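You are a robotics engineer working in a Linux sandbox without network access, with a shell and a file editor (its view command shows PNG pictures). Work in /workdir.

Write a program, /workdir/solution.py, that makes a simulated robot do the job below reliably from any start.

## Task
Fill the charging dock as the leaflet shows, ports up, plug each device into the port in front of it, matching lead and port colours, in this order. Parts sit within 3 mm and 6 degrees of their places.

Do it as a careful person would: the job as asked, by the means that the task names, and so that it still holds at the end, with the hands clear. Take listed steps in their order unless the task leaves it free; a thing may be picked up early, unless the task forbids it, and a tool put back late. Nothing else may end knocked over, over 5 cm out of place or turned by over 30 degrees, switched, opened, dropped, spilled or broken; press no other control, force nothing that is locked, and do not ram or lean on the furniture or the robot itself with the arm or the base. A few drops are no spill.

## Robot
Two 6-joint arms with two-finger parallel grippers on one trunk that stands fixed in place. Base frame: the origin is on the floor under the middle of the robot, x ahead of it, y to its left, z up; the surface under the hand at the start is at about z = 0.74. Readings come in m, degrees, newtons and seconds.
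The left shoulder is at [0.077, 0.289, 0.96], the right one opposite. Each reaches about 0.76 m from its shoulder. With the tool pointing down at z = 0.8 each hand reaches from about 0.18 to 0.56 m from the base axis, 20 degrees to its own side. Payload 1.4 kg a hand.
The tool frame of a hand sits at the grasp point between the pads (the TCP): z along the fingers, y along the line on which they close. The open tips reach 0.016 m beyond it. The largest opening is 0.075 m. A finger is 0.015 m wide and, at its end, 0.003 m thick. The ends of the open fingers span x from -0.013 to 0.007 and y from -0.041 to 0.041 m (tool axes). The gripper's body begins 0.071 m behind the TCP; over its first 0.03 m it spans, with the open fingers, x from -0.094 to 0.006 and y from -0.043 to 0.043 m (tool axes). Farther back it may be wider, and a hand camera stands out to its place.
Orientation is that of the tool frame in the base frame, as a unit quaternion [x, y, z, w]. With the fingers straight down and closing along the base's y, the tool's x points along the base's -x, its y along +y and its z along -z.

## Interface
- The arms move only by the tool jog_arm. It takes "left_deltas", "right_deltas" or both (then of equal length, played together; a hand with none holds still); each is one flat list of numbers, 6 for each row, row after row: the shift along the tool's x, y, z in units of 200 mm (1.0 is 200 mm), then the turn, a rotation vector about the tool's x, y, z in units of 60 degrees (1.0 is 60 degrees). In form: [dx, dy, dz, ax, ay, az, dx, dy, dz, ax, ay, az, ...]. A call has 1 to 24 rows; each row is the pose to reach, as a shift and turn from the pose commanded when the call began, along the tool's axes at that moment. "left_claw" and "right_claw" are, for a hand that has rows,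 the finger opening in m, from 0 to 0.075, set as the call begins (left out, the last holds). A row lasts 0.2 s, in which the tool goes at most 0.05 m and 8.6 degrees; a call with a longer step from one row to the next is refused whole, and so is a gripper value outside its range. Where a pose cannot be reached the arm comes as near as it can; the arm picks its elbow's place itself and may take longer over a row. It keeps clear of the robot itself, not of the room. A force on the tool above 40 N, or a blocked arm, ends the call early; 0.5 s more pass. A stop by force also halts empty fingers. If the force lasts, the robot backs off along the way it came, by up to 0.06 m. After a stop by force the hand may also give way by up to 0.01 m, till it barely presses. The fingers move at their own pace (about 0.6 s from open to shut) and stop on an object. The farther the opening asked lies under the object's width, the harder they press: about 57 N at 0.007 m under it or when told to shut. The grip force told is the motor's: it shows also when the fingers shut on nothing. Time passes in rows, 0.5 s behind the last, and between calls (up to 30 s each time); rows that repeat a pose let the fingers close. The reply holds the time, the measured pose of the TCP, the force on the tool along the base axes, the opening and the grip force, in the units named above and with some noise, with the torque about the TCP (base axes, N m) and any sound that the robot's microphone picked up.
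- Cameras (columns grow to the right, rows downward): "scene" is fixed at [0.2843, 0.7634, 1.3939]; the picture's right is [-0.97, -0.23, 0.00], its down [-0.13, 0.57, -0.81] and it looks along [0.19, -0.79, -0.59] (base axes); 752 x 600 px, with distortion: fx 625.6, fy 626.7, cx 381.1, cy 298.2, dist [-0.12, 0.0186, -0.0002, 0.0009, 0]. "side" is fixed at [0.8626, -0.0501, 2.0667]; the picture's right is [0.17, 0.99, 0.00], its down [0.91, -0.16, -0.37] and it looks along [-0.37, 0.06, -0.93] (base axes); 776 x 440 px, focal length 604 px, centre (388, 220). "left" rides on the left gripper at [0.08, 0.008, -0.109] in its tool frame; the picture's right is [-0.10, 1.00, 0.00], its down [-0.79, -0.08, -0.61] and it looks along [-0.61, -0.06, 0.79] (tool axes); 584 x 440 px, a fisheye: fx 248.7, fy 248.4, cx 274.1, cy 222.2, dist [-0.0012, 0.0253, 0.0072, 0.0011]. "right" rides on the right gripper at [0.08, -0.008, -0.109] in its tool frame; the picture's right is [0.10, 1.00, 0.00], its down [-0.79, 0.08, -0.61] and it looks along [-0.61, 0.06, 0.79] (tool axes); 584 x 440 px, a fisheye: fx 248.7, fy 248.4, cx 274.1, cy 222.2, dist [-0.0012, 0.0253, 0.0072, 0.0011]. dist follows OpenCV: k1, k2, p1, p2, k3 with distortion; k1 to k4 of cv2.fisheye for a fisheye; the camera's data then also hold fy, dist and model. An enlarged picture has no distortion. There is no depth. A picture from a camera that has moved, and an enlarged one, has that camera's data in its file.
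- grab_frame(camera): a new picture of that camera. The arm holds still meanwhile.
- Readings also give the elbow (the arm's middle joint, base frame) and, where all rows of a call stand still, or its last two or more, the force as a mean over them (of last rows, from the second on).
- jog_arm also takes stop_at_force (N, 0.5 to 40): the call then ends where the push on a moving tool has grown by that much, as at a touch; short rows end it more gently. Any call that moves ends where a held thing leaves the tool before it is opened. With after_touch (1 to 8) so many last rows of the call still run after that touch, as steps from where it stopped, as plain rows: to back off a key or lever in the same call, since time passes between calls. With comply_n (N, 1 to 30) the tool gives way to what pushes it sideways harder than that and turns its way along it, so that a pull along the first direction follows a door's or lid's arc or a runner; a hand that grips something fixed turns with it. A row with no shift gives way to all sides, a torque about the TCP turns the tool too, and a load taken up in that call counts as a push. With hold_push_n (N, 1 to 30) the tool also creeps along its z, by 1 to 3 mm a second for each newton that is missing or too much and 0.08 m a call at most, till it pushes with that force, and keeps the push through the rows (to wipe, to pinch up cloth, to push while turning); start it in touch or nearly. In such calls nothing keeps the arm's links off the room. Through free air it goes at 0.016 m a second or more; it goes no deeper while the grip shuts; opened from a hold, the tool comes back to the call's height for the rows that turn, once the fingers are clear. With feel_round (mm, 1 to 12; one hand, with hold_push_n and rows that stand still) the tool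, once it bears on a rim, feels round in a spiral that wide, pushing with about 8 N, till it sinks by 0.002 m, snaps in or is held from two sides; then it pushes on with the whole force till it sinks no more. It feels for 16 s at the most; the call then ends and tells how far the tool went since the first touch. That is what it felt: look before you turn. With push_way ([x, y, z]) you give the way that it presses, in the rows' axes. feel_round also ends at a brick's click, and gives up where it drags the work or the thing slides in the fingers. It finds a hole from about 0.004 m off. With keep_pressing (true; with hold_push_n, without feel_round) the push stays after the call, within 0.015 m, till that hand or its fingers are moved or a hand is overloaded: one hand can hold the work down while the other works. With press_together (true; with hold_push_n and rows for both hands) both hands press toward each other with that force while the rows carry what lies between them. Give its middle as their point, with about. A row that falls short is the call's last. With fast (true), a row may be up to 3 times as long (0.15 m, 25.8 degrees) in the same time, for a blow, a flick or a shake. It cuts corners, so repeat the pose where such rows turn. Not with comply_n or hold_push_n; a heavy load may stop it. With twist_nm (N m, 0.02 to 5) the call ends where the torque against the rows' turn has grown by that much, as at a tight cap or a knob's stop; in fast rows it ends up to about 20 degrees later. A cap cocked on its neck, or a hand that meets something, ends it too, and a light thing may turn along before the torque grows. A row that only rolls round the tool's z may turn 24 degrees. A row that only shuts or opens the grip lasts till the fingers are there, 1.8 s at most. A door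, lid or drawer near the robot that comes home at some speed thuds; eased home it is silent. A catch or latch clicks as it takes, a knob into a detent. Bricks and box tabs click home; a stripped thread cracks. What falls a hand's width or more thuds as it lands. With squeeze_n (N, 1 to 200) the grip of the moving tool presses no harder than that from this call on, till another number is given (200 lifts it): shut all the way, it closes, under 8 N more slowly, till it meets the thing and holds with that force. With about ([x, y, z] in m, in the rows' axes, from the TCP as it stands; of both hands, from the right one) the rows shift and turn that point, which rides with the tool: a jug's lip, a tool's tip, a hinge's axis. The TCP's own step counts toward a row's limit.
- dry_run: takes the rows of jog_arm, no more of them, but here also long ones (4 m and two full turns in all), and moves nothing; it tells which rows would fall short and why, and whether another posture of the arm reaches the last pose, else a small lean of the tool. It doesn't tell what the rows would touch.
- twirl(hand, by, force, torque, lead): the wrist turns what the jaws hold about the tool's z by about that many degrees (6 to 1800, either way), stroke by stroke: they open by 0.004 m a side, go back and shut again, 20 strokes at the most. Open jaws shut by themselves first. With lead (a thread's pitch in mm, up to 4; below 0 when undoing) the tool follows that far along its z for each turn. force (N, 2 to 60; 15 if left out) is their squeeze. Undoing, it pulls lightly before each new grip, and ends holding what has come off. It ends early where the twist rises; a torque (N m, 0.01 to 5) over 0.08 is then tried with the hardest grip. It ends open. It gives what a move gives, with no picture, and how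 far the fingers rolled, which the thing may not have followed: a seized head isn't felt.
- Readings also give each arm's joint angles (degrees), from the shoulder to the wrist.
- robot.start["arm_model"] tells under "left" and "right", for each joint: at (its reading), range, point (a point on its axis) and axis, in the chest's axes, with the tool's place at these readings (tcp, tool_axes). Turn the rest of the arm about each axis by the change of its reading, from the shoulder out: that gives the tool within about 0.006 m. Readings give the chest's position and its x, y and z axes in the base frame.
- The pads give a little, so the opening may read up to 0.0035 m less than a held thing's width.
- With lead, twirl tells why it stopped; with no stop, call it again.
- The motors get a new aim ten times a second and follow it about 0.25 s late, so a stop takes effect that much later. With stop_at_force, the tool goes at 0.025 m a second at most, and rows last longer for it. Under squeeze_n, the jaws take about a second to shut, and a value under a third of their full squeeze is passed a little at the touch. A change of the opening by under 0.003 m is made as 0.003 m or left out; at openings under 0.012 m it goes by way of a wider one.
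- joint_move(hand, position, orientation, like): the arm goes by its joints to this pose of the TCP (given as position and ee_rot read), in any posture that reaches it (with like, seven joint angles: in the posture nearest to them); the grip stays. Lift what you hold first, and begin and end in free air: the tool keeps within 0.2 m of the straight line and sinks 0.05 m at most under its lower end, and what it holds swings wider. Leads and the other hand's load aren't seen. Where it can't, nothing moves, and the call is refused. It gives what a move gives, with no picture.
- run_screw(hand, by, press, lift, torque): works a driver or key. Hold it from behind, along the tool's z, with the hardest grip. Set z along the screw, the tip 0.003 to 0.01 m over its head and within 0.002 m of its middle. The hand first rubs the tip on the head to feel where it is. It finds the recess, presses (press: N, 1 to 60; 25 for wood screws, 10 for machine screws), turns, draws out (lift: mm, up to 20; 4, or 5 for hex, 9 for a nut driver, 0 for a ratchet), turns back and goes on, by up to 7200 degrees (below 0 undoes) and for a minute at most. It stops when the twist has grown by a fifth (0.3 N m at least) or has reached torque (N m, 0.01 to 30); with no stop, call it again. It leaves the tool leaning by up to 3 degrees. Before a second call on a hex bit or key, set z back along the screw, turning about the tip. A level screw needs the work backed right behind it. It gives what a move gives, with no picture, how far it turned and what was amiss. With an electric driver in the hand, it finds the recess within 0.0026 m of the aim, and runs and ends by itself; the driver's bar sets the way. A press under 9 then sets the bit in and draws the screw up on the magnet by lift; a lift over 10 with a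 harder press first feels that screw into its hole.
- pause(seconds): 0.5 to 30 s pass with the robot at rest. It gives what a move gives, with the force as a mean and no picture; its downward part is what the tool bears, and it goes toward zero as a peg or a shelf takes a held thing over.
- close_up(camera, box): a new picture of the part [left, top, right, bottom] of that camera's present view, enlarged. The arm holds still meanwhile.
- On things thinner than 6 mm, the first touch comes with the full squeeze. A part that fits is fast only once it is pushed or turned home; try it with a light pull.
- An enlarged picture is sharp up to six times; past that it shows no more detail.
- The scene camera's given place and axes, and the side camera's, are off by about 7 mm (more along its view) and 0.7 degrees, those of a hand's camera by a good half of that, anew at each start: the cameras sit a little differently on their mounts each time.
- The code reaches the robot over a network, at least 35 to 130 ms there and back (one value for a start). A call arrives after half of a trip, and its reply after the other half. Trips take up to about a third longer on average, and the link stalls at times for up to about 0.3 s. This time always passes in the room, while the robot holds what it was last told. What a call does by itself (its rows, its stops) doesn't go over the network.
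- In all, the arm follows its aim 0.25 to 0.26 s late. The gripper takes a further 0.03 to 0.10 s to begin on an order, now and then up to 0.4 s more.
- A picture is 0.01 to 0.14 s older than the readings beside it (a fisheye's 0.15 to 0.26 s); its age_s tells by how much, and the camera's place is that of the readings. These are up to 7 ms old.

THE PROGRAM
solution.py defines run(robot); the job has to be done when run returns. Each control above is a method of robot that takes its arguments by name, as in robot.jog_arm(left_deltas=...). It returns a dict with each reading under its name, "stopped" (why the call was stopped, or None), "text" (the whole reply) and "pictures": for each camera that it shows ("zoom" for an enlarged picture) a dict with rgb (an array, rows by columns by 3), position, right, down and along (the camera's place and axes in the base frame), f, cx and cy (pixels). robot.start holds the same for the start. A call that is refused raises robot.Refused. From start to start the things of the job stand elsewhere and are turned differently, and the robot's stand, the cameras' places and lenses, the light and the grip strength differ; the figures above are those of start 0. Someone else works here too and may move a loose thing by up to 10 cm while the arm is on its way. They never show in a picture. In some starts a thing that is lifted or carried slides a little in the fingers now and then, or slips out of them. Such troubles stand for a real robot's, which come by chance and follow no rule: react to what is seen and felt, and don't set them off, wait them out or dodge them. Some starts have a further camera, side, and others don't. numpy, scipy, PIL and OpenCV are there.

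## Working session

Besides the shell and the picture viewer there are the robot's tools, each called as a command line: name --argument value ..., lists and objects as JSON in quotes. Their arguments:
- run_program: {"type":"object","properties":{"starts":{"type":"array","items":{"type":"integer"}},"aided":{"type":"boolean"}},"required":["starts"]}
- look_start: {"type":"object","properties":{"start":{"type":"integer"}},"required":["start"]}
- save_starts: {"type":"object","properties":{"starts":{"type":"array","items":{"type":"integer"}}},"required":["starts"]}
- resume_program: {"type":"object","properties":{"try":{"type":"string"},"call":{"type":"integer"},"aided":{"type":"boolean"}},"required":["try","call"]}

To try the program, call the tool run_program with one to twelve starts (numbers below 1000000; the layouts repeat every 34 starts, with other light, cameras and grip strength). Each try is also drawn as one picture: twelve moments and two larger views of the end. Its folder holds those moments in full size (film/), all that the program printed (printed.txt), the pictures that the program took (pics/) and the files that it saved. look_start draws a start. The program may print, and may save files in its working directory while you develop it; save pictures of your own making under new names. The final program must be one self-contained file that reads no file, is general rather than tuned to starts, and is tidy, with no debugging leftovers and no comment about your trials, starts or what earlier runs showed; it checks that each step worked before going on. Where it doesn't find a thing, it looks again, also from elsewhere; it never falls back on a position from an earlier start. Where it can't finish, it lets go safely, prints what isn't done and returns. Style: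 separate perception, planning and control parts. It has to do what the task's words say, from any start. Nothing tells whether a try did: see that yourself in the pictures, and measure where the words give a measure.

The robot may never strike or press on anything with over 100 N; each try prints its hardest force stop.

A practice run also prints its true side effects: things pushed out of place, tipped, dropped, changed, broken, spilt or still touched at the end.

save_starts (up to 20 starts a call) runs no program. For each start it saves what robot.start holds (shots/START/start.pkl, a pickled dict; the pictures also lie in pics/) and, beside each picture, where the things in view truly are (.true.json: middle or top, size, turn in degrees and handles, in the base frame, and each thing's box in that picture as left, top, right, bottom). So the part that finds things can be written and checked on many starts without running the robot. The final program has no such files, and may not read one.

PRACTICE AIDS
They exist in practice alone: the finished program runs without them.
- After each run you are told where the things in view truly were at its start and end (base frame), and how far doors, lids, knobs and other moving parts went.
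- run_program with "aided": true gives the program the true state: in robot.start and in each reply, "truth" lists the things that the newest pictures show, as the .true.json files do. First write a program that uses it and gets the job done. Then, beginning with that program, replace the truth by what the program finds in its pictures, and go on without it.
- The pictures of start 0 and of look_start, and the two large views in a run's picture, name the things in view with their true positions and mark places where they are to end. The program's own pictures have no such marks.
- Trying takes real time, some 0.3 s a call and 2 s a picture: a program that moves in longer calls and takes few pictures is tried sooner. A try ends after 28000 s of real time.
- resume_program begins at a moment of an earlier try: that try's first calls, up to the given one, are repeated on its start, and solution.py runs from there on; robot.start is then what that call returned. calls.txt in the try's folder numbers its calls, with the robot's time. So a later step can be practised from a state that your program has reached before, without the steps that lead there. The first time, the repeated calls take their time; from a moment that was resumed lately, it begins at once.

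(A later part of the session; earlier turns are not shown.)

```bash
cd /workdir && cat src/70_arm.py src/72_eyes.py
```

```text
# ======================================================================
# Control: one arm
# ======================================================================

ROW_UNITS = np.r_[[0.2] * 3, [np.radians(60)] * 3]


class Arm:
    """Moves one arm to true poses and takes pictures with its camera.

    `offset` is what the calibration was last seen to miss; it fades as the hand goes elsewhere.
    """

    MOST_TRIM, NEGLIGIBLE = spreads(5, 1.5), spreads(0, 0.3)

    def __init__(self, robot, name, chain):
        self.robot, self.name, self.chain = robot, name, chain
        self.lens = View(robot.start["pictures"][name])
        self.calibration = Calibration(chain, inverse(chain.tool) @ self.lens.told)
        self.planner = Planner(chain, self.calibration)
        self.table = self.lens.table
        self.take(robot.start)
        self.command = self.reading
        self.load = NO_LOAD
        self.offset, self.trim = np.zeros(6), np.zeros(6)

    def take(self, reply):
        rotation = Rotation.from_quat(reply[f"{self.name}_ee_rot"]).as_matrix()
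        self.reading = pose(reply[f"{self.name}_position"], rotation)
        self.opening = float(np.clip(reply[f"{self.name}_width"], 0, WIDE_OPEN))
        self.force, self.squeeze = np.array(reply[f"{self.name}_ft_force"]), reply[f"{self.name}_finger_force"]

    @property
    def tool(self):
        """Where the tool truly is."""
        return nudged(self.calibration.true_tool(self.reading), self.offset)

    @property
    def aim(self):
        """Where the tool would be if nothing held it back."""
        return nudged(self.calibration.true_tool(self.command), self.offset)

    def solids(self):
        """The arm as it stands, for telling what it hides."""
        joints = self.calibration.bent(self.calibration.posture(self.reading))[0]
        bones = [joints[0], *joints[1:4], (self.tool @ self.chain.crossing)[:3]]
        rods = [Solid.rod(start, end, 0.1) for start, end in zip(bones, bones[1:])]
        return rods + [solid.placed(self.tool) for solid in [*gripper_solids(self.opening), *WRIST_SOLIDS]]

    def play(self, tools, rest=1, claw=None, **options):
        """Runs through true poses, one a row. Tells whether it got to the end; a hard knock is a setback."""
        tools = np.concatenate([tools] + [tools[-1:]] * rest) @ inverse(nudged(np.eye(4), self.offset))
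        readings = self.calibration.reading_for(tools)
        if claw is not None:
            options[f"{self.name}_claw"] = float(np.clip(claw, 0, WIDE_OPEN))
        for rows in np.array_split(readings, -(-len(readings) // 24)):
            deltas = (gap(self.command, rows) / ROW_UNITS).ravel().tolist()
            try:
                reply = self.robot.jog_arm(**{f"{self.name}_deltas": deltas}, **options)
            except self.robot.Refused as refusal:
                raise Setback(f"the {self.name} arm refused a move: {refusal}") from None
            self.take(reply)
            self.command = rows[-1]
            if reply["stopped"] or "out of reach" in reply["text"]:
                self.command = self.reading
                if reply["stopped"] and "as much as was asked" in reply["stopped"]:
                    return False
                raise Setback(f"the {self.name} arm was stopped: {reply['stopped'] or 'out of reach'}")
        return True

    def slide(self, tool, step=12 * MM, **options):
        """Goes straight to a pose."""
        return self.play(line(self.aim, tool, step), **options)

    def travel(self, tool, solids, pace=1.0):
        """Goes to a pose by a free way."""
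        corners = self.planner.route(self.aim, tool, solids, self.opening, self.load)
        legs = [self.planner.sweep(a, b, pace * 42 * MM, pace * 7.5) for a, b in zip(corners, corners[1:])]
        rows = np.concatenate([np.concatenate([leg, leg[-1:]]) for leg in legs])
        distances, angles = apart(self.aim, rows)
        offsets = np.minimum.accumulate(np.exp(-(distances / 0.12) ** 2 - (angles / 45) ** 2))[:, None] * self.offset
        self.offset, self.trim = offsets[-1], np.zeros(6)
        self.play(nudged(rows, self.offset - offsets))
        distance, angle = apart(self.command, self.reading)
        if distance > 4 * MM or angle > 0.8:
            self.command = self.reading
            self.slide(tool)

    def settle(self, tool, swing_degrees=1.0):
        """Goes to a pose close by, rocks the joints' friction off there and makes up for any sag."""
        rocking = ((-1) ** np.arange(9) * np.linspace(1, 0, 9))[:, None] * spreads(0, swing_degrees)
        for _ in range(2):
            self.play(np.concatenate([line(self.aim, tool, 6 * MM), nudged(tool, rocking)]), rest=0)
            lag = gap(self.command, self.reading)
            if np.all(np.abs(lag) < spreads(1.5, 0.5)):
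                return
            trim = np.clip(self.trim + 0.8 * lag, -self.MOST_TRIM, self.MOST_TRIM)
            self.command, self.trim = nudged(self.command, trim - self.trim), trim

    def make_up(self, point=np.eye(4), share=1.0):
        """Adds to the coming moves a share of what a frame on the hand lags behind its aim, but for the last bit of its turn."""
        lag = gap(self.command @ point, self.reading @ point)
        lag -= np.clip(lag, -self.NEGLIGIBLE, self.NEGLIGIBLE)
        self.command = nudged(self.command @ point, lag * share) @ inverse(point)

    def set_fingers(self, opening, **options):
        self.play(self.aim[None], rest=3, claw=opening, **options)

    def reopen(self, opening, solids):
        """Changes the opening of empty fingers, first rising till they have the room."""
        if abs(opening - self.opening) > 3 * MM:
            tools = shifted(self.aim, lattice((0, -0.03), [0], (0, 0.025, 0.05, 0.09)))
            room = np.min([self.planner.clearance(tools, solids, width) for width in np.linspace(self.opening, opening, 7)], 0)
            best = np.where(self.planner.slack(tools) > 2, np.minimum(room, 7 * MM), -1).argmax()
            if best:
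                self.travel(tools[best], solids)
            self.set_fingers(opening)

    def rise(self, solids):
        """Goes up, and a little back if it must, till the hand is well clear."""
        tools = shifted(self.aim, lattice((0, -0.03), [0], np.arange(0, 0.17, 0.02)))
        room = np.minimum(self.planner.clearance(tools, solids, self.opening, self.load), Planner.MARGIN)
        best = np.where(self.planner.slack(tools) > 2, room, -1).argmax()
        if best:
            self.slide(tools[best], 20 * MM)

    def posed(self, picture):
        view = View(picture, self.table)
        self.reading = view.told @ inverse(self.calibration.nominal_mount)
        view.frame = self.tool @ self.calibration.mount
        view.blockers = [solid.placed(self.tool) for solid in gripper_solids(self.opening)]
        return view

    def trust(self, view):
        """Takes the hand's pose from a view of its camera that has been set right."""
        self.offset = gap(self.calibration.true_tool(self.reading), view.frame @ inverse(self.calibration.mount))
        view.blockers = [solid.placed(self.tool) for solid in gripper_solids(self.opening)]

    def glance(self):
        """A wide picture."""
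        return self.posed(self.robot.grab_frame(camera=self.name)["pictures"][self.name])

    def look(self, points, margin=6):
        """A close picture of some points, as far as the camera covers them."""
        self.lens.frame = self.tool @ self.calibration.mount
        box = self.lens.box_around(points, margin)
        return self.posed(self.robot.close_up(camera=self.name, box=box)["pictures"]["zoom"])

    def lens_at(self, tool):
        """The wide camera as it would be at a pose, for telling what it would see."""
        self.lens.frame = tool @ self.calibration.mount
        self.lens.blockers = [solid.placed(tool) for solid in gripper_solids(self.opening)]
        return self.lens

# ======================================================================
# Control: looking
# ======================================================================

KINDRED = {"grey": "white"}
DOCK_PATTERN = lattice((-0.06, 0.05), (-0.11, 0.11), [0])


class FixedCamera:
    """A camera of the room."""

    def __init__(self, robot, name, arms):
        self.robot, self.name, self.arms = robot, name, arms
        self.lens = View(robot.start["pictures"][name])
        self.error = np.eye(4)

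    def posed(self, picture):
        view = View(picture, self.lens.table)
        view.frame = self.error @ view.told
        view.blockers = self.ready().blockers
        return view

    def ready(self):
        """The camera as it is now, for telling what it would see."""
        self.lens.frame = self.error @ self.lens.told
        self.lens.blockers = [solid for arm in self.arms for solid in arm.solids()]
        return self.lens

    def glance(self):
        return self.posed(self.robot.grab_frame(camera=self.name)["pictures"][self.name])

    def look(self, points, margin=6):
        box = self.ready().box_around(points, margin)
        return self.posed(self.robot.close_up(camera=self.name, box=box)["pictures"]["zoom"])

    def register(self, dock):
        """Corrects the camera's pose by the dock."""
        view = self.look(apply(dock, DOCK_PATTERN), 25)
        model = DOCK_EDGES.placed(inverse(view.frame) @ dock)
        seen = search_dock(view)[1]
        start = view.frame if seen is None else seen @ inverse(dock) @ view.frame
        fit = fit_pose([view], lambda *_: model, view.frame, spreads([8, 8, 12], 1.0), (7 * MM, *FINE_REACHES), start)
        print("register", self.name, fit.support, gap(view.frame, fit.frame) * U)
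        if fit.support > 0.35:
            self.error = view.frame @ inverse(fit.frame) @ self.error


class Eyes:
    """Brings cameras to bear on things, and keeps them calibrated."""

    def __init__(self, robot, arms, scene):
        self.arms, self.scene = arms, scene
        self.fixed = [FixedCamera(robot, name, arms) for name in ("scene", "side") if name in robot.start["pictures"]]

    def park(self, arm):
        rest = pose((0.24, arm.chain.side * 0.52, 0.99), hand_rotation(arm.chain.side * 30, 10))
        if apart(arm.tool, rest)[0] > 0.04:
            if not self.scene.surveyed:
                arm.rise(self.scene.obstacles())
            arm.travel(rest, self.scene.obstacles())

    def call(self, arm):
        """Clears the table for one arm."""
        for other in self.arms:
            if other is not arm:
                self.park(other)

    def dock_in(self, view):
        """The dock's fit in a view, without any guess."""
        score, frame = search_dock(view)
        if score < 0.9:
            return Fit(frame, np.zeros((6, 6)), 0.0, 0)
        return fit_pose([view], lambda *_: DOCK_EDGES, frame, spreads([15, 15, 1], [0.3, 0.3, 4]), (6 * MM, *FINE_REACHES[:3]))

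    def find_dock(self):
        def views():
            yield from (camera.glance() for camera in self.fixed)
            for arm, y in itertools.product(self.arms[::-1], (-0.1, 0.1, -0.3)):
                yield from (arm.glance() for _ in self.tour(arm, np.array([0.48, y, TABLE_Z]), (0.3, 0.42), 50, 1))

        for view in views():
            fit = self.dock_in(view)
            if fit.support > 0.5:
                self.scene.set_dock(flat_pose(*fit.frame[:2, 3], TABLE_Z + DOCK_SIZE[2], yaw_of(fit.frame)))
                return
        raise Setback("the dock is nowhere to be seen")

    def tour(self, arm, target, distances, elevation, count, subject=()):
        """Brings a hand's camera to look at a point, time after time, from sides that differ as much as they can."""
        obstacles = self.scene.obstacles()
        tools = arm.planner.viewpoints(target, distances, obstacles, arm.opening, elevation)
        eyes = (tools @ arm.calibration.mount)[:, :3, 3]
        clear = in_sight(target, eyes, self.scene.solids(*subject), -MM)
        if not clear.any():
            return
        self.call(arm)
        tools, sights = tools[clear], unit(eyes[clear] - target)
        angles = arm.chain.solve(tools)[0] * Planner.EFFORT
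        effort = lambda: np.linalg.norm(angles - arm.chain.solve(arm.tool)[0] * Planner.EFFORT, axis=-1)
        traits = np.c_[sights, angles / 120]
        chosen = [np.argmin(effort() / 400 - sights[:, 2])]
        while len(chosen) < min(count, len(tools)):
            chosen.append(np.linalg.norm(traits[:, None] - traits[chosen], axis=-1).min(1).argmax())
        while chosen:
            tool = tools[chosen.pop(0)]
            if arm.planner.slack(tool) > 2:
                arm.travel(tool, obstacles)
                yield
            chosen.sort(key=effort().__getitem__)

    def seat_camera(self, arm):
        """Measures how the camera sits on the hand, by the fingers."""
        for opening in (0.02, WIDE_OPEN):
            arm.set_fingers(opening)
            view = arm.look(apply(arm.tool, lattice([0.007], np.array([-1, 1]) * (opening / 2 + 0.012), (0.02, -0.035))))
            view.frame, view.blockers = np.eye(4), []
            fit = fit_pose([view], lambda *_: finger_edges(arm.opening), inverse(arm.calibration.mount),
                           spreads(5, 0.6), (8 * MM, 6 * MM, *FINE_REACHES))
            if fit.support > 0.6:
                carry = adjoint(inverse(fit.frame))
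                arm.calibration.add_seat(inverse(fit.frame), carry.T @ fit.information @ carry)

    def sight_dock(self, arm):
        """Learns where the hand truly is from one picture of the dock."""
        dock = self.scene.dock
        view = arm.look(apply(dock, DOCK_PATTERN), 15)
        starts = (search_dock(view, rise * MM)[1] for rise in (0, 10, -10, 20, -20))
        for start in itertools.chain([dock], starts):
            fit = fit_pose([view], lambda *_: DOCK_EDGES, dock, spreads(30, 8), (6 * MM, *FINE_REACHES), start)
            if fit.support > 0.62:
                print("sight", round(fit.support, 2), gap(dock, fit.frame) * U)
                arm.calibration.add_sighting(arm.reading, dock @ inverse(fit.frame) @ view.frame, dock, fit.information)
                return
        print("sight failed")

    def calibrate(self, arm):
        self.seat_camera(arm)
        target = self.scene.dock[:3, 3] + 0.02 * Z + 0.04 * arm.chain.side * Y
        for count in (8, 4, 4):
            for _ in self.tour(arm, target, (0.22, 0.34), 30, count):
                self.sight_dock(arm)
            if len(arm.calibration.sightings) >= 6:
                return
        raise Setback(f"the {arm.name} hand's camera does not make out the dock")

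    def overview(self, arms):
        """Wide pictures from above of the table before some arms."""
        views = []
        for arm in sorted(arms, key=lambda arm: abs(arm.tool[1, 3])):
            arm.rise(self.scene.obstacles())
            for x, y in ((0.36, 0.0), (0.52, 0.1), (0.52, 0.35), (0.33, 0.35)):
                target = np.array([x, y * arm.chain.side, TABLE_Z + 0.04])
                views += [arm.glance() for _ in self.tour(arm, target, (0.28, 0.42), 48, 1, self.scene.parts)]
        self.park(arm)
        views += [camera.glance() for camera in self.fixed]
        return views

    def evidence(self, views, part):
        others = [other for other in self.scene.parts if other is not part and other.frame is not None]
        tint = part.shape.body.tint
        alike = [other.solid for other in others if KINDRED.get(other.shape.body.tint, other.shape.body.tint) == KINDRED.get(tint, tint)]
        alike += [Solid.box(lead.port.frame @ pose(lead.port.depth * Z), RING_SIZE) for lead in self.scene.leads if lead.colour == tint]
        veils = ("grey", "black") if part is self.scene.rack else ()
        return [Evidence(view, tint, self.scene.solids(part), alike + ROBOT_STAND, veils) for view in views]

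    def find_rack(self, views):
        """Finds the rack, and by what stands in it which way round it is."""
        scene = self.scene
        found = search(RACK, self.evidence(views, scene.rack), (*TABLE_AREA[0], TABLE_Z + 6 * MM),
                       (*TABLE_AREA[1], TABLE_Z + RACK.size[2]), STANDING)
        if not found or found[0][0] < 0.15:
            raise Setback("the rack is nowhere to be seen")
        contents = {part: part.place.seat for part in scene.within(scene.rack_slots)}
        frames = found[0][1] @ HALF_TURNS
        scores = sum((agreement(part.shape, frames @ seat, self.evidence(views, part), 4 * MM)
                      for part, seat in contents.items() if part.shape is not DIVIDER), np.zeros(2))
        members = [(RACK, np.eye(4))] + [(part.shape, seat) for part, seat in contents.items()]

        def model(view, frame):
            solids = [shape.solid(frame @ seat) for shape, seat in members]
            return Edges.join([shape_edges(shape, view, frame @ seat, solids[:k] + solids[k + 1:] + scene.solids()).placed(seat)
                               for k, (shape, seat) in enumerate(members)])

        fit = fit_pose(views, model, frames[scores.argmax()], spreads([8, 8, 0.1], [0.01, 0.01, 3]), (9 * MM, 6 * MM, 4 * MM, 3 * MM))
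        print("rack", round(found[0][0], 2), round(fit.support, 2), fit.frame[:3, 3] * 1000, yaw_of(fit.frame))
        scene.set_rack(fit.frame)

    def likely_poses(self, views, part):
        """Searches the whole table for a part, first as it would stand, then in any pose. Gives merits and poses."""
        evidence, shape, found = self.evidence(views, part), part.shape, []
        corners = (*TABLE_AREA[0], TABLE_Z + 3 * MM), (*TABLE_AREA[1], TABLE_Z + shape.size[2])
        for stances in (STANDING, LYING)[shape is DIVIDER:]:
            for score, frame, _ in search(shape, evidence, *corners, stances, tumbling=stances is LYING):
                fit = fit_part(views, shape, frame, pose(apply(frame, shape.body.centre)), spreads([6, 6, 0.5], [0.3, 0.3, 8]),
                               self.scene.solids(part), WIDE_REACHES[1:4])
                found.append((score + fit.support * min(fit.count / 300, 1), fit.frame))
            found.sort(key=lambda entry: -entry[0])
            if found and found[0][0] > 0.9:
                break
        print("find", shape.name, [(round(f[0], 2), f[1][:3, 3] * 1000) for f in found[:3]])
        return found

    def find(self, views, part):
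        for merit, frame in self.likely_poses(views, part)[:4]:
            part.frame = frame
            if (merit > 0.9 and part.standing) or self.confirm(part, 3):
                return
        part.frame = None
        raise Setback(f"the {part.shape.name} is nowhere to be seen")

    def survey(self):
        """Finds the rack and all dividers and devices that are not in the dock."""
        scene = self.scene
        views = self.overview(self.arms)
        loose = [part for part in scene.devices[::-1] + scene.dividers if not part.depth]
        for part in [scene.rack, *loose, *scene.within(scene.rack_slots)]:
            part.frame = None
        self.find_rack(views)
        for part in loose:
            self.find(views, part)
        for view in views[::-1]:
            scene.note_bare(view)
        scene.surveyed = True

    def close_views(self, target, half_width, count):
        """Close pictures, from above and from several sides, of what lies around a point."""
        for arm in sorted(self.arms, key=lambda arm: arm.chain.side * (0.1 - target[1])):
            around = target + CUBE * (2 * half_width, 2 * half_width, 0.02)
            views = [arm.look(around) for _ in self.tour(arm, target, half_width + np.array([0.13, 0.23]), 52, count, self.scene.plugs)]
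            if views:
                return views
        return []

    def identify_plugs(self, lead, spot):
        """Takes a close look at a spot, and tells apart the missing plugs of a lead that are there."""
        views, options = self.close_views(spot, 0.055, 2), []
        for plug in (plug for plug in lead.loose_plugs if plug.frame is None and views):
            options += [(*option, plug) for option in plug_poses(plug.shape, views, self.evidence(views, plug), spot, self.scene.solids())]
        for merit, frame, plug in sorted(options, key=lambda option: -option[0]):
            others = [other.middle for other, _ in lead.ends if other.frame is not None]
            if merit > 1.0 and plug.frame is None and all(np.linalg.norm(apply(frame, plug.shape.body.centre) - other) > 11 * MM for other in others):
                goal = dict(lead.ends)[plug]
                plug.frame, plug.place = frame, goal if frame[2, 2] > 0.9 and apart(frame, goal.frame)[0] < 9 * MM else None
                print("  plug", plug.shape.name, round(merit, 2), frame[:3, 3] * 1000, frame[:3, 2], frame[2, 0].round(2))
                for view in views: NOTES.append(("fit", view.call, plug.shape.name, frame))

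    def find_plugs(self, lead):
        """Searches for a lead's loose plugs: before the dock, then before the right arm, then everywhere."""
        lead.stir()
        sweeps = (lambda: self.close_views(lead.waiting_spot - 0.06 * lead.outward, 0.15, 3),
                  lambda: self.overview(self.arms[1:]), lambda: self.overview(self.arms))
        for sweep in sweeps[not lead.handled:]:
            views, looked_at = sweep(), []
            for view in views[::-1]:
                self.scene.note_bare(view)
            for spot in blobs(lead.narrow.shape, self.evidence(views, lead.loose_plugs[0]), (*TABLE_AREA[0], TABLE_Z + 4 * MM),
                              (*TABLE_AREA[1], TABLE_Z + 0.07), 5):
                if all(np.linalg.norm(spot - other) > 0.03 for other in looked_at):
                    looked_at.append(spot)
                    print("  spot", lead.colour, spot * 1000)
                    self.identify_plugs(lead, spot)
                if all(plug.frame is not None for plug in lead.loose_plugs):
                    return
        if all(plug.frame is None for plug in lead.loose_plugs):
            raise Setback(f"the {lead.colour} lead is nowhere to be seen")

    def find_cord(self, lead):
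        """Points at which a lead's cord lies free on the table behind its loose plugs, and its direction there."""
        behind = [plug.middle + 0.09 * unit(plug.frame[:3, 2] * (1, 1, 0)) for plug in lead.loose_plugs if plug.frame is not None]
        middle = np.r_[np.mean(behind, 0)[:2], TABLE_Z]
        views = self.close_views(middle, 0.11, 3)
        if not views:
            raise Setback(f"the {lead.colour} lead is out of sight")
        points, yaws = cord_points(views, lead.colour, middle - 0.13, middle + 0.13, self.scene.solids())
        behind_plugs = lead.distance_to_tips(points) > 0.055
        return points[behind_plugs], yaws[behind_plugs]

    def anchored(self, view, place, others, shift_mm):
        return anchor(view, self.scene.landmarks(place, view), others, shift_mm)

    def side_views(self, shape, frame, place):
        """Pictures from those cameras of the room that see a part's lower half and what it is to go into."""
        scene, skin = self.scene, shape.skin()
        points, views = apply(frame, skin), []
        for camera in self.fixed:
            if camera.ready().sees(points[skin[:, 2] < 0.5 * shape.size[2]], scene.solids()).mean() > 0.5:
                view = camera.look(points, 20)
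                if self.anchored(view, place, [*scene.solids(place.host), shape.solid(frame)], 2.0):
                    views.append(view)
        return views

    def measure(self, arm, part, shift_mm=6.0):
        """Takes a close look at a part that isn't held, and updates its pose. Tells whether it was seen."""
        scene, shape, place = self.scene, part.shape, part.place
        others = scene.solids(part)
        view = arm.look(apply(part.frame, shape.skin()), 22 if part.depth else 12)
        pivot, prior = pose(part.middle), spreads([shift_mm, shift_mm, 2.5], [0.6, 0.6, shift_mm])
        slack = prior * 1.5 if place or part.standing else spreads(1.5 * shift_mm, 8)
        if part.is_loose_plug:
            pivot, prior, slack = plug_pivot(shape, part.frame), spreads([4, 4, 0.6], [8, 2, 6]), spreads([5, 5, 0.6], [20, 2, 10])
        elif part.depth and self.anchored(view, place, scene.solids(place.host), min(shift_mm, 4.0)):
            arm.trust(view)
            pivot, prior = place.frame @ pose(place.depth / 2 * Z), spreads([0.6, 0.6, 2.0 if shape.is_plug else 0.4], [2.5, 1.0, 1.0])
            slack = spreads([1, 1, 3], [4, 5, 2])
        fit = best_fit([view], shape, part.frame, pivot, prior, slack, others, 0.62 if part.depth and not shape.is_plug else 0.86)
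        share = colour_share([view], shape, fit.frame, others)
        print("  measure", shape.name, round(fit.support, 2), fit.count, round(share, 2), gap(part.frame, fit.frame) * U)
        NOTES.append(("fit", view.call, shape.name, fit.frame))
        if fit.support < (0.72 if share < 0.4 else 0.55) or fit.count < 25:
            return False
        part.frame = port_up(view, shape, fit.frame, others) if shape.has_port else fit.frame
        return True

    def confirm(self, part, looks=1):
        """Measures a part from wherever it can be seen well. Tells whether it is there."""
        seen, target = 0, apply(part.frame, (0, 0, 0.8 * part.shape.size[2]))
        for arm in sorted(self.arms, key=lambda arm: np.linalg.norm(arm.tool[:3, 3] - target)):
            for _ in self.tour(arm, target, (0.17, 0.3), 35, 3, [part]):
                seen += self.measure(arm, part)
                if seen >= looks:
                    return True
        return seen > 0

    def insist(self, part):
        """It is a setback if a part is not to be seen from anywhere at the place where it should be."""
        if not self.confirm(part):
            part.frame = part.place = None
            raise Setback(f"the {part.shape.name} is not where it was")

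    def inspect(self):
        """Looks once more at every plug; one that has come out is forgotten."""
        for lead in self.scene.leads:
            for plug, _ in lead.ends:
                if not self.confirm(plug):
                    print("GONE", plug.shape.name)
                    plug.frame = plug.place = None

    def gauge(self, hold, place=None):
        """Measures how a part sits in the hand and, near a deep place, where the hand is."""
        scene, arm, shape = self.scene, hold.arm, hold.part.shape
        others = scene.solids()
        views = [arm.look(apply(hold.frame, shape.skin()), 22)]
        if place is not None and place.depth:
            if self.anchored(views[0], place, [*scene.solids(place.host), shape.solid(hold.frame)], 3.0):
                arm.trust(views[0])
            views += self.side_views(shape, hold.frame, place)
        prior = spreads([1.5, 0.4, 1.5], [0.8, 2, 0.8]) if len(views) > 1 else spreads([0.5, 0.4, 0.5], [0.8, 0.6, 0.8])
        fit = best_fit(views, shape, hold.frame, arm.tool @ pose(PAD), prior, spreads([4, 0.5, 4], [1, 9, 1]), others,
                       0.8 if len(views) > 1 else 0.6)
        share = colour_share(views[:1], shape, fit.frame, others)
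        print("  gauge", shape.name, len(views), round(fit.support, 2), fit.count, round(share, 2), gap(hold.frame, fit.frame) * U)
        for view in views: NOTES.append(("fit", view.call, shape.name, fit.frame))
        if fit.support < (0.6 if share < 0.35 and not shape.is_plug else 0.45):
            raise Setback(f"the {shape.name} is not in the hand as it should be")
        hold.grip = Grip(inverse(fit.frame) @ arm.tool, hold.grip.width)
        arm.load = replace(arm.load, points=apply(inverse(hold.grip.tool), shape.skin()))
```

```bash
cd /workdir && cat src/80_hands.py
```

```text
# ======================================================================
# Control: picking up and putting in
# ======================================================================

TAPS = np.vstack([np.zeros(3), turn(Z, np.array([180, 60, 300, 0, 120, 240])) @ X])


@dataclass
class Hold:
    arm: Arm
    part: Part
    grip: Grip
    setbacks: int = 0

    @property
    def frame(self):
        """Where the part is."""
        return self.arm.tool @ inverse(self.grip.tool)


class Hands:
    """Moves one part at a time, and checks each step by sight and by the arm's readings."""

    def __init__(self, scene, eyes):
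        self.scene, self.eyes, self.hold = scene, eyes, None

    def seize(self, arm, part, grip, play):
        """Closes the fingers on a part. Tells False if a close look shows that it needs another grip."""
        self.eyes.call(arm)
        above = lambda height: shifted(part.grip_frame @ grip.tool, height * way_out(part.frame, part.grip_frame @ grip.tool))
        arm.reopen(grip.opening(play), self.scene.obstacles())
        arm.travel(above(STAND_OFF), self.scene.obstacles())
        planned = part.grip_frame
        seen = self.eyes.measure(arm, part)
        if not seen:
            self.eyes.insist(part)
        distance, angle = apart(planned, part.grip_frame)
        if distance > 8 * MM or angle > 8:
            return False
        if not seen:
            self.eyes.call(arm)
            arm.travel(above(STAND_OFF), self.scene.obstacles())
            self.eyes.measure(arm, part)
        arm.slide(above(26 * MM))
        arm.settle(above(0 if part.standing else 4 * MM), 0.6)
        if not part.standing:
            arm.slide(above(-3 * MM), 2.5 * MM)
        grip = grip.closed_at(inverse(part.grip_frame) @ arm.tool)
        arm.set_fingers(0.0)
        print("  gripped", arm.opening * 1000, grip.width * 1000, arm.force)
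        if part.is_loose_plug:
            grip = min(grip, grip.rolled(part.shape), key=lambda option: abs(arm.opening - option.width))
        if abs(arm.opening - grip.width) > 3.7 * MM:
            self.release(arm, grip.opening(play), part.frame)
            raise Setback(f"the fingers missed the {part.shape.name}")
        self.hold = Hold(arm, part, grip)
        arm.load = Load(apply(inverse(grip.tool), part.shape.skin()))
        return True

    def lift(self):
        arm, part = self.hold.arm, self.hold.part
        if part.shape.is_plug:
            lead = self.scene.lead_of(part)
            lead.stir()
            lead.handled, arm.load.tether, arm.load.leash = True, lead.tether(part), LEAD_LENGTH - 0.08
        rise, part.frame, part.place = part.depth + 25 * MM, None, None
        arm.slide(shifted(arm.aim, rise * Z), 5 * MM)
        self.check_hold()

    def check_hold(self):
        hold = self.hold
        if hold.arm.opening < hold.grip.width - 3.7 * MM:
            hold.arm.load, self.hold = NO_LOAD, None
            raise Setback(f"the {hold.part.shape.name} slipped out")

    def take_stock(self):
        """After a surprise: forgets a part that is no longer in the fingers."""
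        if self.hold is not None:
            self.hold.setbacks += 1
            self.hold.arm.set_fingers(0.0)
            with contextlib.suppress(Setback):
                self.check_hold()

    def release(self, arm, opening, frame):
        """Opens the fingers and backs them off a part."""
        arm.set_fingers(opening)
        arm.load, self.hold = NO_LOAD, None
        arm.slide(shifted(arm.aim, STAND_OFF * way_out(frame, arm.aim)), 7 * MM)

    def hover(self, frame):
        """Brings the held part to a little above a pose, from higher up, so that the joints' friction acts one way."""
        arm, tools = self.hold.arm, shifted(frame @ self.hold.grip.tool, np.c_[[15, 15, 13, 11, 9]] * MM * Z)
        arm.play(np.concatenate([line(arm.aim, tools[0], 6 * MM), tools[1:]]))

    def align(self, place, mouth):
        """Looks at the held part above the mouth of its place, and again if that brings a big correction."""
        for _ in range(3):
            self.hover(mouth)
            self.check_hold()
            expected = self.hold.frame
            self.eyes.gauge(self.hold, place)
            print("  align", gap(mouth, self.hold.frame) * U)
            if np.all(np.abs(gap(expected, self.hold.frame)) < spreads(4, 3)):
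                return

    def home_in(self, mouth, place=None):
        """Lowers the held part to just above a pose in small steps that make up for the arm's lag, with a last look at a place."""
        hold = self.hold
        self.hover(mouth)
        for height in (7, 5.5, 4, 3, 2, 1.5, 1.2):
            if height == 3 and place is not None:
                self.eyes.gauge(hold, place)
            if height < 2 and np.abs(gap(mouth, hold.frame)[:2]).max() < 0.55 * MM:
                break
            hold.arm.make_up(inverse(hold.grip.tool), 0.7)
            hold.arm.slide(shifted(mouth @ hold.grip.tool, height * MM * Z))
            print("  home", gap(mouth, hold.frame) * U, hold.arm.force)

    def slide_rate(self, frame):
        """How far the held part slides sideways on a level for each metre that the arm is told to go below it."""
        give = self.hold.arm.chain.give(frame @ self.hold.grip.tool, frame[:3, 3], Z)
        return 0.75 * give[:3] / give[2] - 0.75 * Z

    def tap_in(self, place, mouth, scatter):
        """Dips the held part into the mouth of its place, each time a little elsewhere, till it goes in."""
        hold = self.hold
        for aside in TAPS * scatter:
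            self.home_in(shifted(mouth, aside), None if aside.any() else place)
            hold.arm.play(shifted(mouth @ hold.grip.tool, aside + np.c_[[1, 0, -1, -2, -3.5, -5, -6]] * MM * Z))
            print("  tap", aside[:2] * 1000, gap(mouth, hold.frame) * U, hold.arm.force)
            if (hold.frame - mouth)[2, 3] < -3.7 * MM:
                return True
        return False

    def set_down(self, frame):
        """Lowers the held part till it bears, then takes the push off. Tells whether it got all the way down."""
        hold, arm = self.hold, self.hold.arm
        home = frame @ hold.grip.tool
        arm.play(np.concatenate([line(arm.aim, home, 2.5 * MM), shifted(home, -np.c_[[2, 4, 5]] * MM * (Z + self.slide_rate(frame)))]))
        print("  down", gap(frame, hold.frame) * U, arm.force)
        height = (hold.frame - frame)[2, 3]
        arm.slide(shifted(home, max(height - MM, -3 * MM) * Z))
        return height < 3.5 * MM

    def bearing(self, frame, newtons):
        """The aims at which the held part stays at a pose and pushes down with each of some forces."""
        hold = self.hold
        give = np.c_[newtons] * hold.arm.chain.give(frame @ hold.grip.tool, frame[:3, 3], Z)
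        return pose(frame[:3, 3] - give[:, :3], spin(-give[:, 3:]) @ frame[:3, :3]) @ hold.grip.tool

    def press_home(self, place, frame):
        """Presses the held plug down, harder each time, as long as it is partly in. Tells whether it stays in its port."""
        hold, arm = self.hold, self.hold.arm
        for limit in (30, 34, 36):
            pushed = 3
            for newtons in (10, 16, 21, *range(24, 41, 3)):
                arm.play(self.bearing(frame, np.linspace(pushed, newtons, 4)), rest=0)
                pushed = newtons
                print("  press", newtons, gap(frame, hold.frame) * U, arm.force)
                if np.linalg.norm(arm.force) > limit:
                    break
            arm.play(self.bearing(frame, np.linspace(pushed, 1, 8)))
            self.eyes.gauge(hold, place)
            print("  down", gap(frame, hold.frame) * U, arm.force)
            error = gap(frame, hold.frame)
            if error[2] > place.depth - 1.5 * MM or np.abs(error[:2]).max() > 4 * MM:
                return False
            if error[2] < 0.8 * MM:
                break
        return True

    def push_on(self):
        """Presses home a plug that was left partly in its port."""
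        plug = self.hold.part
        place, frames = plug.place, plug.place.frame @ HALF_TURNS
        frame = frames[apart(plug.frame, frames)[1].argmin()]
        plug.frame = plug.place = None
        if self.press_home(place, frame):
            self.leave(place, frame)

    def dip(self, place, mouth):
        """Lets the held plug bear lightly on its port. Tells whether it is seen to enter."""
        hold = self.hold
        self.home_in(mouth, place)
        hold.arm.play(np.concatenate([shifted(mouth @ hold.grip.tool, np.c_[[1, 0, -1, -2]] * MM * Z),
                                      self.bearing(shifted(mouth, -2 * MM * Z), [1.5, 3, 4.5])]))
        self.eyes.gauge(hold, place)
        error = gap(mouth, hold.frame)
        print("  dip", error * U, hold.arm.force)
        return error[2] < -MM and np.abs(error[:2]).max() < 2.5 * MM

    def carry(self, mouth):
        """Takes the held part to above a pose."""
        hold, arm = self.hold, self.hold.arm
        obstacles = self.scene.obstacles(hold.part)
        above = shifted(mouth @ hold.grip.tool, np.c_[[20, 35, 50, 65]] * MM * Z)
        room = arm.planner.clearance(above, obstacles, arm.opening, arm.load)
        room = np.where(arm.planner.slack(above) > 2, np.minimum(room, Planner.MARGIN), -1)
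        arm.travel(above[room.argmax()], obstacles, pace=0.7)
        self.check_hold()

    def put(self, place, frame):
        hold, arm = self.hold, self.hold.arm
        mouth = frame @ pose(place.depth * Z)
        self.carry(mouth)
        for attempt, aside in enumerate(TAPS):
            self.align(place, mouth)
            if hold.part.shape.is_plug:
                if (self.dip(place, shifted(mouth, 0.6 * MM * aside)) or attempt % 3 == 2) and self.press_home(place, frame):
                    break
            elif (not place.depth or self.tap_in(place, mouth, (0.9 + 0.2 * attempt) * MM)) and self.set_down(frame):
                break
        else:
            arm.slide(shifted(mouth @ hold.grip.tool, 20 * MM * Z), 5 * MM)
            raise Setback(f"the {hold.part.shape.name} does not go in")
        self.leave(place, frame)

    def leave(self, place, frame):
        """Lets go of the held part in its place, and looks whether it stays there."""
        hold = self.hold
        hold.part.frame, hold.part.place = frame, place
        self.release(hold.arm, hold.grip.opening(RELEASE_PLAY), frame)
        if not self.eyes.measure(hold.arm, hold.part, 2.0):
            self.eyes.insist(hold.part)
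        if hold.part.sits_in(self.scene.pockets):
            hold.part.frame = frame

    def lay_aside(self, frame):
        """Sets the held part on the table by feel. Where it comes to rest has to be seen anew."""
        hold = self.hold
        self.carry(frame)
        hold.arm.slide(shifted(frame @ hold.grip.tool, -4 * MM * Z), 4 * MM)
        self.release(hold.arm, hold.grip.opening(RELEASE_PLAY), frame)

    def let_down(self):
        """Lowers the held part straight down till it touches something, and lets go of it there."""
        hold = self.hold
        with contextlib.suppress(Setback):
            hold.arm.slide(shifted(hold.arm.aim, (TABLE_Z - hold.arm.tool[2, 3]) * Z), 5 * MM, stop_at_force=10)
        self.release(hold.arm, hold.grip.opening(RELEASE_PLAY), hold.frame)

    def touch_down(self, arm, tool, opening):
        """Sets the fingertips on the table by feel. Tells how far above the pose the arm then aims."""
        self.eyes.call(arm)
        arm.reopen(opening, self.scene.obstacles())
        arm.travel(shifted(tool, STAND_OFF * Z), self.scene.obstacles())
        arm.slide(shifted(tool, 18 * MM * Z), 6 * MM)
        for height in (13, 9):
            arm.make_up()
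            arm.slide(shifted(tool, height * MM * Z), 3 * MM)
        free = arm.force[2]
        for height in range(1, -16, -3):
            arm.slide(shifted(tool, height * MM * Z), 3 * MM)
            print("  touch", height, (arm.tool - tool)[:3, 3] * 1000, arm.force, free)
            if arm.force[2] > free + 6:
                break
        return height * MM

    def rake(self, arm, lead, stroke):
        """Draws a cord closer with the shut fingers."""
        height = self.touch_down(arm, stroke[0], 0.0)
        lead.stir()
        arm.play(shifted(stroke, (height + MM) * Z))
        arm.slide(shifted(stroke[-1], STAND_OFF * Z))

    def tug(self, arm, lead, pinch, lifted, load, laying):
        """Lifts a lead by its cord and lays it down elsewhere."""
        self.touch_down(arm, pinch, PINCH_OPENING)
        lead.stir()
        lead.tugs += 1
        arm.set_fingers(0.0)
        print("  pinched", arm.opening * 1000, arm.squeeze)
        try:
            arm.slide(shifted(pinch, 0.02 * Z), 5 * MM)
            print("  lifted", arm.opening * 1000, arm.squeeze)
            if arm.opening < 0.8 * MM:
                raise Setback(f"the fingers missed the {lead.colour} lead")
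            arm.load, lead.handled = load, True
            arm.slide(lifted)
            arm.travel(laying[0], self.scene.obstacles(), pace=0.5)
            arm.play(np.concatenate([laying[[0] * 6], laying]))
            print("  laid", arm.opening * 1000, arm.squeeze)
        finally:
            arm.load = NO_LOAD
            arm.set_fingers(PINCH_OPENING)
            arm.slide(shifted(arm.aim, STAND_OFF * Z))
```

```bash
cd /workdir && cat src/90_job.py exp/log.py
```

```text
# ======================================================================
# The job
# ======================================================================

class Job:
    PATIENCE = 3

    def __init__(self, robot):
        self.arms = [Arm(robot, name, chain) for name, chain in chains_of(robot.start).items()]
        self.scene = Scene()
        self.eyes = Eyes(robot, self.arms, self.scene)
        self.hands = Hands(self.scene, self.eyes)

    @property
    def planners(self):
        return [arm.planner for arm in self.arms]

    def prepare(self):
        if self.scene.dock is None:
            for arm in self.arms:
                self.eyes.park(arm)
            self.eyes.find_dock()
            for camera in self.eyes.fixed:
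                camera.register(self.scene.dock)
        for arm in self.arms:
            if len(arm.calibration.sightings) < 6:
                self.eyes.calibrate(arm)
        if not self.scene.surveyed and self.hands.hold is None:
            self.eyes.survey()

    def cheapest(self, parts, goals, choose, good_enough, without=(), extra=[]):
        """The best choice for any of some parts, by way of more and more stopovers till one is good enough."""
        for relays, limit in ((0, good_enough), (1, 50), (3, 50)):
            best = min(((*choose(Itinerary(part, goals, stopovers(self.scene, part, goals) if relays else [], relays, self.planners,
                                           self.scene.solids(part, *without) + extra)), part) for part in parts), key=lambda choice: choice[0])
            if best[0] < limit:
                break
        return best

    def make_room(self, parts, goal, waiting):
        """Moves a device that keeps the arms from some parts or from their goal."""
        scene, points = self.scene, [goal.frame[:3, 3]] + [part.middle for part in parts]
        loose = [device for device in scene.devices if device.place not in scene.pockets and device not in parts + waiting]
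        loose.sort(key=lambda device: np.linalg.norm(device.middle - points, axis=1).min())
        for count, device in enumerate(loose, 1):
            if np.isfinite(self.cheapest(parts, [goal], Itinerary.best_grip, 50, loose[:count])[0]):
                print("ROOM", device.shape.name)
                for_good = device.depth or not scene.empty(scene.slots)
                places = [scene.pockets[scene.devices.index(device)]] if for_good else aside_places(scene, device, points)
                return self.deliver([device], places, parts + waiting)
        raise Setback(f"no way for the {parts[0].shape.name}")

    def set_off(self, goals):
        """Puts the held part into a goal, or into the best place on the way there."""
        hold = self.hands.hold
        choose = lambda itinerary: itinerary.best_place(self.arms.index(hold.arm), hold.grip)
        cost, place, frame, _ = self.cheapest([hold.part], goals, choose, 9 if hold.part.shape.is_plug else 6)
        print("PUT", round(cost, 1), place in goals, frame[:3, 3] * 1000)
        if np.isinf(cost):
            raise Setback(f"no place for the {hold.part.shape.name}")
        if hold.part.shape.is_plug and not place.depth:
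            self.hands.lay_aside(frame)
        else:
            self.hands.put(place, frame)

    def give_up_hold(self):
        """Sets the held part down on the table as it is."""
        hold = self.hands.hold
        part, hand = hold.part, self.arms.index(hold.arm)
        near = self.scene.lead_of(part).waiting_spot if part.shape.is_plug else hold.frame[:3, 3]
        stances = [*LYING, hold.frame[:3, :3]] if part.shape.is_plug else [hold.frame[:3, :3]]
        places = table_places(part, stances, spots_near(self.scene, part, near[:2], 20), np.arange(0, 180, 30.0))
        cost, _, frame = Itinerary(part, places, [], 0, self.planners, self.scene.solids(part)).best_place(hand, hold.grip)
        print("ASIDE", part.shape.name, round(cost, 1), frame[:3, 3] * 1000)
        if np.isinf(cost):
            self.hands.let_down()
        else:
            self.hands.lay_aside(frame)

    def advance(self, parts, goals):
        """Takes one of some parts a step on its way to one of some places. Tells whether there is a way."""
        if self.hands.hold is not None and self.hands.hold.part not in parts:
            self.give_up_hold()
            raise Setback("another part was in hand")
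        if self.hands.hold is None:
            cost, hand, grip, play, part = self.cheapest(parts, goals, Itinerary.best_grip, 11)
            if np.isinf(cost):
                return False
            print("PICK", part.shape.name, round(cost, 1), self.arms[hand].name, Rotation.from_matrix((part.grip_frame @ grip.tool)[:3, :3] @ DOWN).as_euler("ZYX", True), play)
            if not self.hands.seize(self.arms[hand], part, grip, play):
                return True
            if part.shape.is_plug and part.place in goals:
                self.hands.push_on()
                return True
            self.hands.lift()
        self.set_off(goals)
        return True

    def deliver(self, parts, goals, waiting=[]):
        """Brings one of some parts into one of some places."""
        for _ in range(10):
            if any(part.sits_in(goals) for part in parts):
                return
            if not self.advance(parts, goals):
                self.make_room(parts, goals[0], waiting)
        raise Setback(f"the {parts[0].shape.name} does not get to its place")

    def fetch_early(self):
        """Brings closer any device that the dividers would cut off."""
        scene = self.scene
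        fence = [DIVIDER.solid(slot.frame) for slot in scene.slots]
        for device, pocket in zip(scene.devices, scene.pockets):
            if not device.depth and np.isinf(self.cheapest([device], [pocket], Itinerary.best_grip, 50, scene.devices, fence)[0]):
                print("EARLY", device.shape.name)
                self.deliver([device], aside_places(scene, device, [scene.dock[:3, 3], scene.rack.middle]))

    def fill_dock(self):
        scene = self.scene
        if not scene.within(scene.slots):
            self.fetch_early()
        for index in reversed(range(len(scene.slots))):
            self.deliver([part for part in scene.dividers if part.place not in scene.slots[index + 1:]], [scene.slots[index]])
        for pocket, device in zip(scene.pockets[::-1], scene.devices[::-1]):
            self.deliver([device], [pocket])

    def is_handy(self, lead):
        """Whether a lead's next plug can go in from where it lies, and leave the other one where it can be reached."""
        plug, goal = lead.open_ends[0]
        if plug.frame is None:
            return False
        cost = self.cheapest([plug], [goal], Itinerary.best_grip, 50)[0]
        print("HANDY", lead.colour, round(cost, 1), lead.tugs)
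        if len(lead.loose_plugs) < 2 or lead.tugs >= 3:
            return cost < 50
        return cost < 50 and lead.narrow.frame is not None and np.linalg.norm(lead.narrow.middle - lead.waiting_spot) < 0.085

    def rearrange(self, lead):
        """Lays a lead down before the dock, or at least draws it closer. Tells whether there was a way to."""
        points, yaws = self.eyes.find_cord(lead)
        for arm in self.arms[::-1] if len(points) else ():
            for tug in tugs(self.scene, lead, arm.planner, points, yaws):
                print("TUG", len(points), tug[0][:3, 3] * 1000, Rotation.from_matrix(tug[0][:3, :3] @ DOWN).as_euler("ZYX", True), tug[2].hanging)
                self.hands.tug(arm, lead, *tug)
                return True
            for stroke in rakes(self.scene, lead, arm.planner, points, yaws):
                print("RAKE", len(points), stroke[0][:3, 3] * 1000, Rotation.from_matrix(stroke[0][:3, :3] @ DOWN).as_euler("ZYX", True))
                self.hands.rake(arm, lead, stroke)
                return True
        print("NOTUG", len(points))
        return False

    def connect(self, lead):
        """Puts a lead's wide plug into the dock and its narrow one into the device."""
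        for _ in range(14):
            if not lead.open_ends:
                return
            plug, goal = lead.open_ends[0]
            if self.hands.hold is None and plug.is_loose_plug:
                if plug.frame is None:
                    self.eyes.find_plugs(lead)
                if not self.is_handy(lead) and self.rearrange(lead):
                    continue
                if plug.frame is None:
                    raise Setback(f"the {plug.shape.name} is nowhere to be seen")
            if not self.advance([plug], [goal]):
                raise Setback(f"no way for the {plug.shape.name}")
        raise Setback(f"the {lead.colour} lead does not get to its place")

    def recover(self):
        """Takes stock after a setback."""
        scene, hands = self.scene, self.hands
        hands.take_stock()
        if hands.hold is not None and hands.hold.setbacks >= 2:
            self.give_up_hold()
        for lead in scene.leads:
            lead.stir()
        scene.surveyed = hands.hold is not None or all(part.shape.is_plug for part in scene.loose_ends())

    def work(self):
        self.prepare()
        self.fill_dock()
        for lead in sorted(self.scene.leads, key=lambda lead: lead.attempts // 2):
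            lead.attempts += 1
            self.connect(lead)
        self.eyes.inspect()

    def do(self):
        """Works till the job is done, or till setback follows setback without any headway."""
        fewest, patience = np.inf, self.PATIENCE
        while patience and self.scene.loose_ends():
            try:
                self.work()
            except Setback as setback:
                print("SETBACK", setback)
                with contextlib.suppress(Setback):
                    self.recover()
            left = len(self.scene.loose_ends())
            fewest, patience = min(left, fewest), self.PATIENCE if left < fewest else patience - 1
        self.finish()
        SNAP(self)

    def finish(self):
        """Lets go of anything held, takes the hands away and tells what is not done."""
        for let_go in (self.give_up_hold, self.hands.let_down):
            if self.hands.hold is not None:
                with contextlib.suppress(Setback):
                    let_go()
        for arm in self.arms:
            with contextlib.suppress(Setback):
                self.eyes.park(arm)
        left = [part.shape.name for part in self.scene.loose_ends()]
        print("Not in place: " + ", ".join(left) if left else "The dock is filled and every device is plugged in.")


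def run(robot):
    Job(robot).do()
import pickle as _pk, io as _io, zlib as _zl, base64 as _b64
def _shapes(g): return {s.name:s for s in (g['DIVIDER'],g['RACK'],*g['DEVICES'],*g['WIDE_PLUGS'],*g['NARROW_PLUGS'])}
def dump_job(job,g):
    class P(_pk.Pickler):
        def persistent_id(s,o):
            n=type(o).__name__
            if n=='_Rec': return ('robot',)
            if n=='Shape': return ('shape',o.name)
            if isinstance(o,type) and g.get(o.__name__) is o: return ('class',o.__name__)
            if o is job.scene.cells: return ('cells',)
            if n=='ndarray' and o.ndim==3 and o.size>300000: return ('zeros',o.shape,o.dtype.str)
            if n=='Generator': return ('rng',)
    f=_io.BytesIO(); P(f,2).dump(job); return _b64.b85encode(_zl.compress(f.getvalue(),9)).decode()
def load_job(text,robot,g):
    class Un(_pk.Unpickler):
        def persistent_load(s,p):
            if p[0]=='robot': return robot
            if p[0]=='shape': return _shapes(g)[p[1]]
            if p[0]=='class': return g[p[1]]
            if p[0]=='cells': return g['Scene']().cells
            if p[0]=='rng': return np.random.default_rng(1)
            return np.zeros(p[1],p[2])
    return Un(_io.BytesIO(_zl.decompress(_b64.b85decode(text)))).load()
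import pickle as _pk, builtins as _b, io as _io, traceback as _tb, time as _tm
class _Rec:
    def __init__(s, robot):
        s._r=robot; s.start=robot.start; s.Refused=robot.Refused; s.log=[('start',{},s._strip(robot.start))]
    def _strip(s,r):
        d={k:v for k,v in r.items() if k!='pictures'}
        d['pictures']={k:{a:b for a,b in v.items() if a!='rgb'} for k,v in r.get('pictures',{}).items()}
        return d
    def __getattr__(s,name):
        if name.startswith('_'): raise AttributeError(name)
        f=getattr(s._r,name)
        def call(**kw):
            if _tm.time()-_T0>_LIMIT: raise KeyboardInterrupt
            try: r=f(**kw)
            except s.Refused as e:
                s.log.append((name,kw,{'refused':str(e)})); raise
            s.log.append((name,kw,s._strip(r))); return r
        return call
_run=run
_out=_io.StringIO()
_rec=None
def print(*a,**k):
    _b.print(f'[{len(_rec.log)-1 if _rec else 0}]',*a,**k,file=_out)
NOTES=[]
_VIEWS={}
_vinit=View.__init__
def _vi(self,picture,table=None):
    _vinit(self,picture,table); self.call=len(_rec.log)-1
    if self.call:
        for k,v in _VIEWS.items():
            if not isinstance(v,tuple) and k<self.call-60: _VIEWS[k]=_vpack(v)
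        _VIEWS[self.call]=self
def _vpack(v): return (v.frame,v.table,[(s.corners,s.normals,s.offsets) for s in v.blockers])
View.__init__=_vi
_SNAPS={}
def SNAP(job): _SNAPS[len(_rec.log)-1]=dump_job(job,globals())
def _snapped(f):
    def g(self,*a,**k):
        if _rec and len(_rec.log)-1 not in _SNAPS: SNAP(self)
        return f(self,*a,**k)
    return g
for _n in ('advance','connect','set_off','rearrange'):
    if hasattr(Job,_n): setattr(Job,_n,_snapped(getattr(Job,_n)))
U=np.r_[[1000]*3,[57.3]*3]
_T0=_tm.time(); _LIMIT=1300
_work=Job.work
def _w(self):
    try: _work(self)
    except Setback: raise
    except Exception:
        _tb.print_exc(file=_out); raise Setback('BUG')
Job.work=_w
def run(robot):
    global _rec
    np.set_printoptions(linewidth=200,suppress=True,precision=2)
    _rec=_Rec(robot); t0=_tm.time()
    try: _run(_rec)
    except BaseException:
        _tb.print_exc(limit=-3,file=_out)
    finally:
        print('real',int(_tm.time()-t0),'cpu',int(_tm.process_time()))
        _pk.dump((_rec.log,NOTES,{k:v if isinstance(v,tuple) else _vpack(v) for k,v in _VIEWS.items()}),open('log.pkl','wb'))
        _pk.dump(_SNAPS,open('snaps.pkl','wb'))
        open('out.txt','w').write(_out.getvalue())
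        _b.print(_out.getvalue()[-250:])
```

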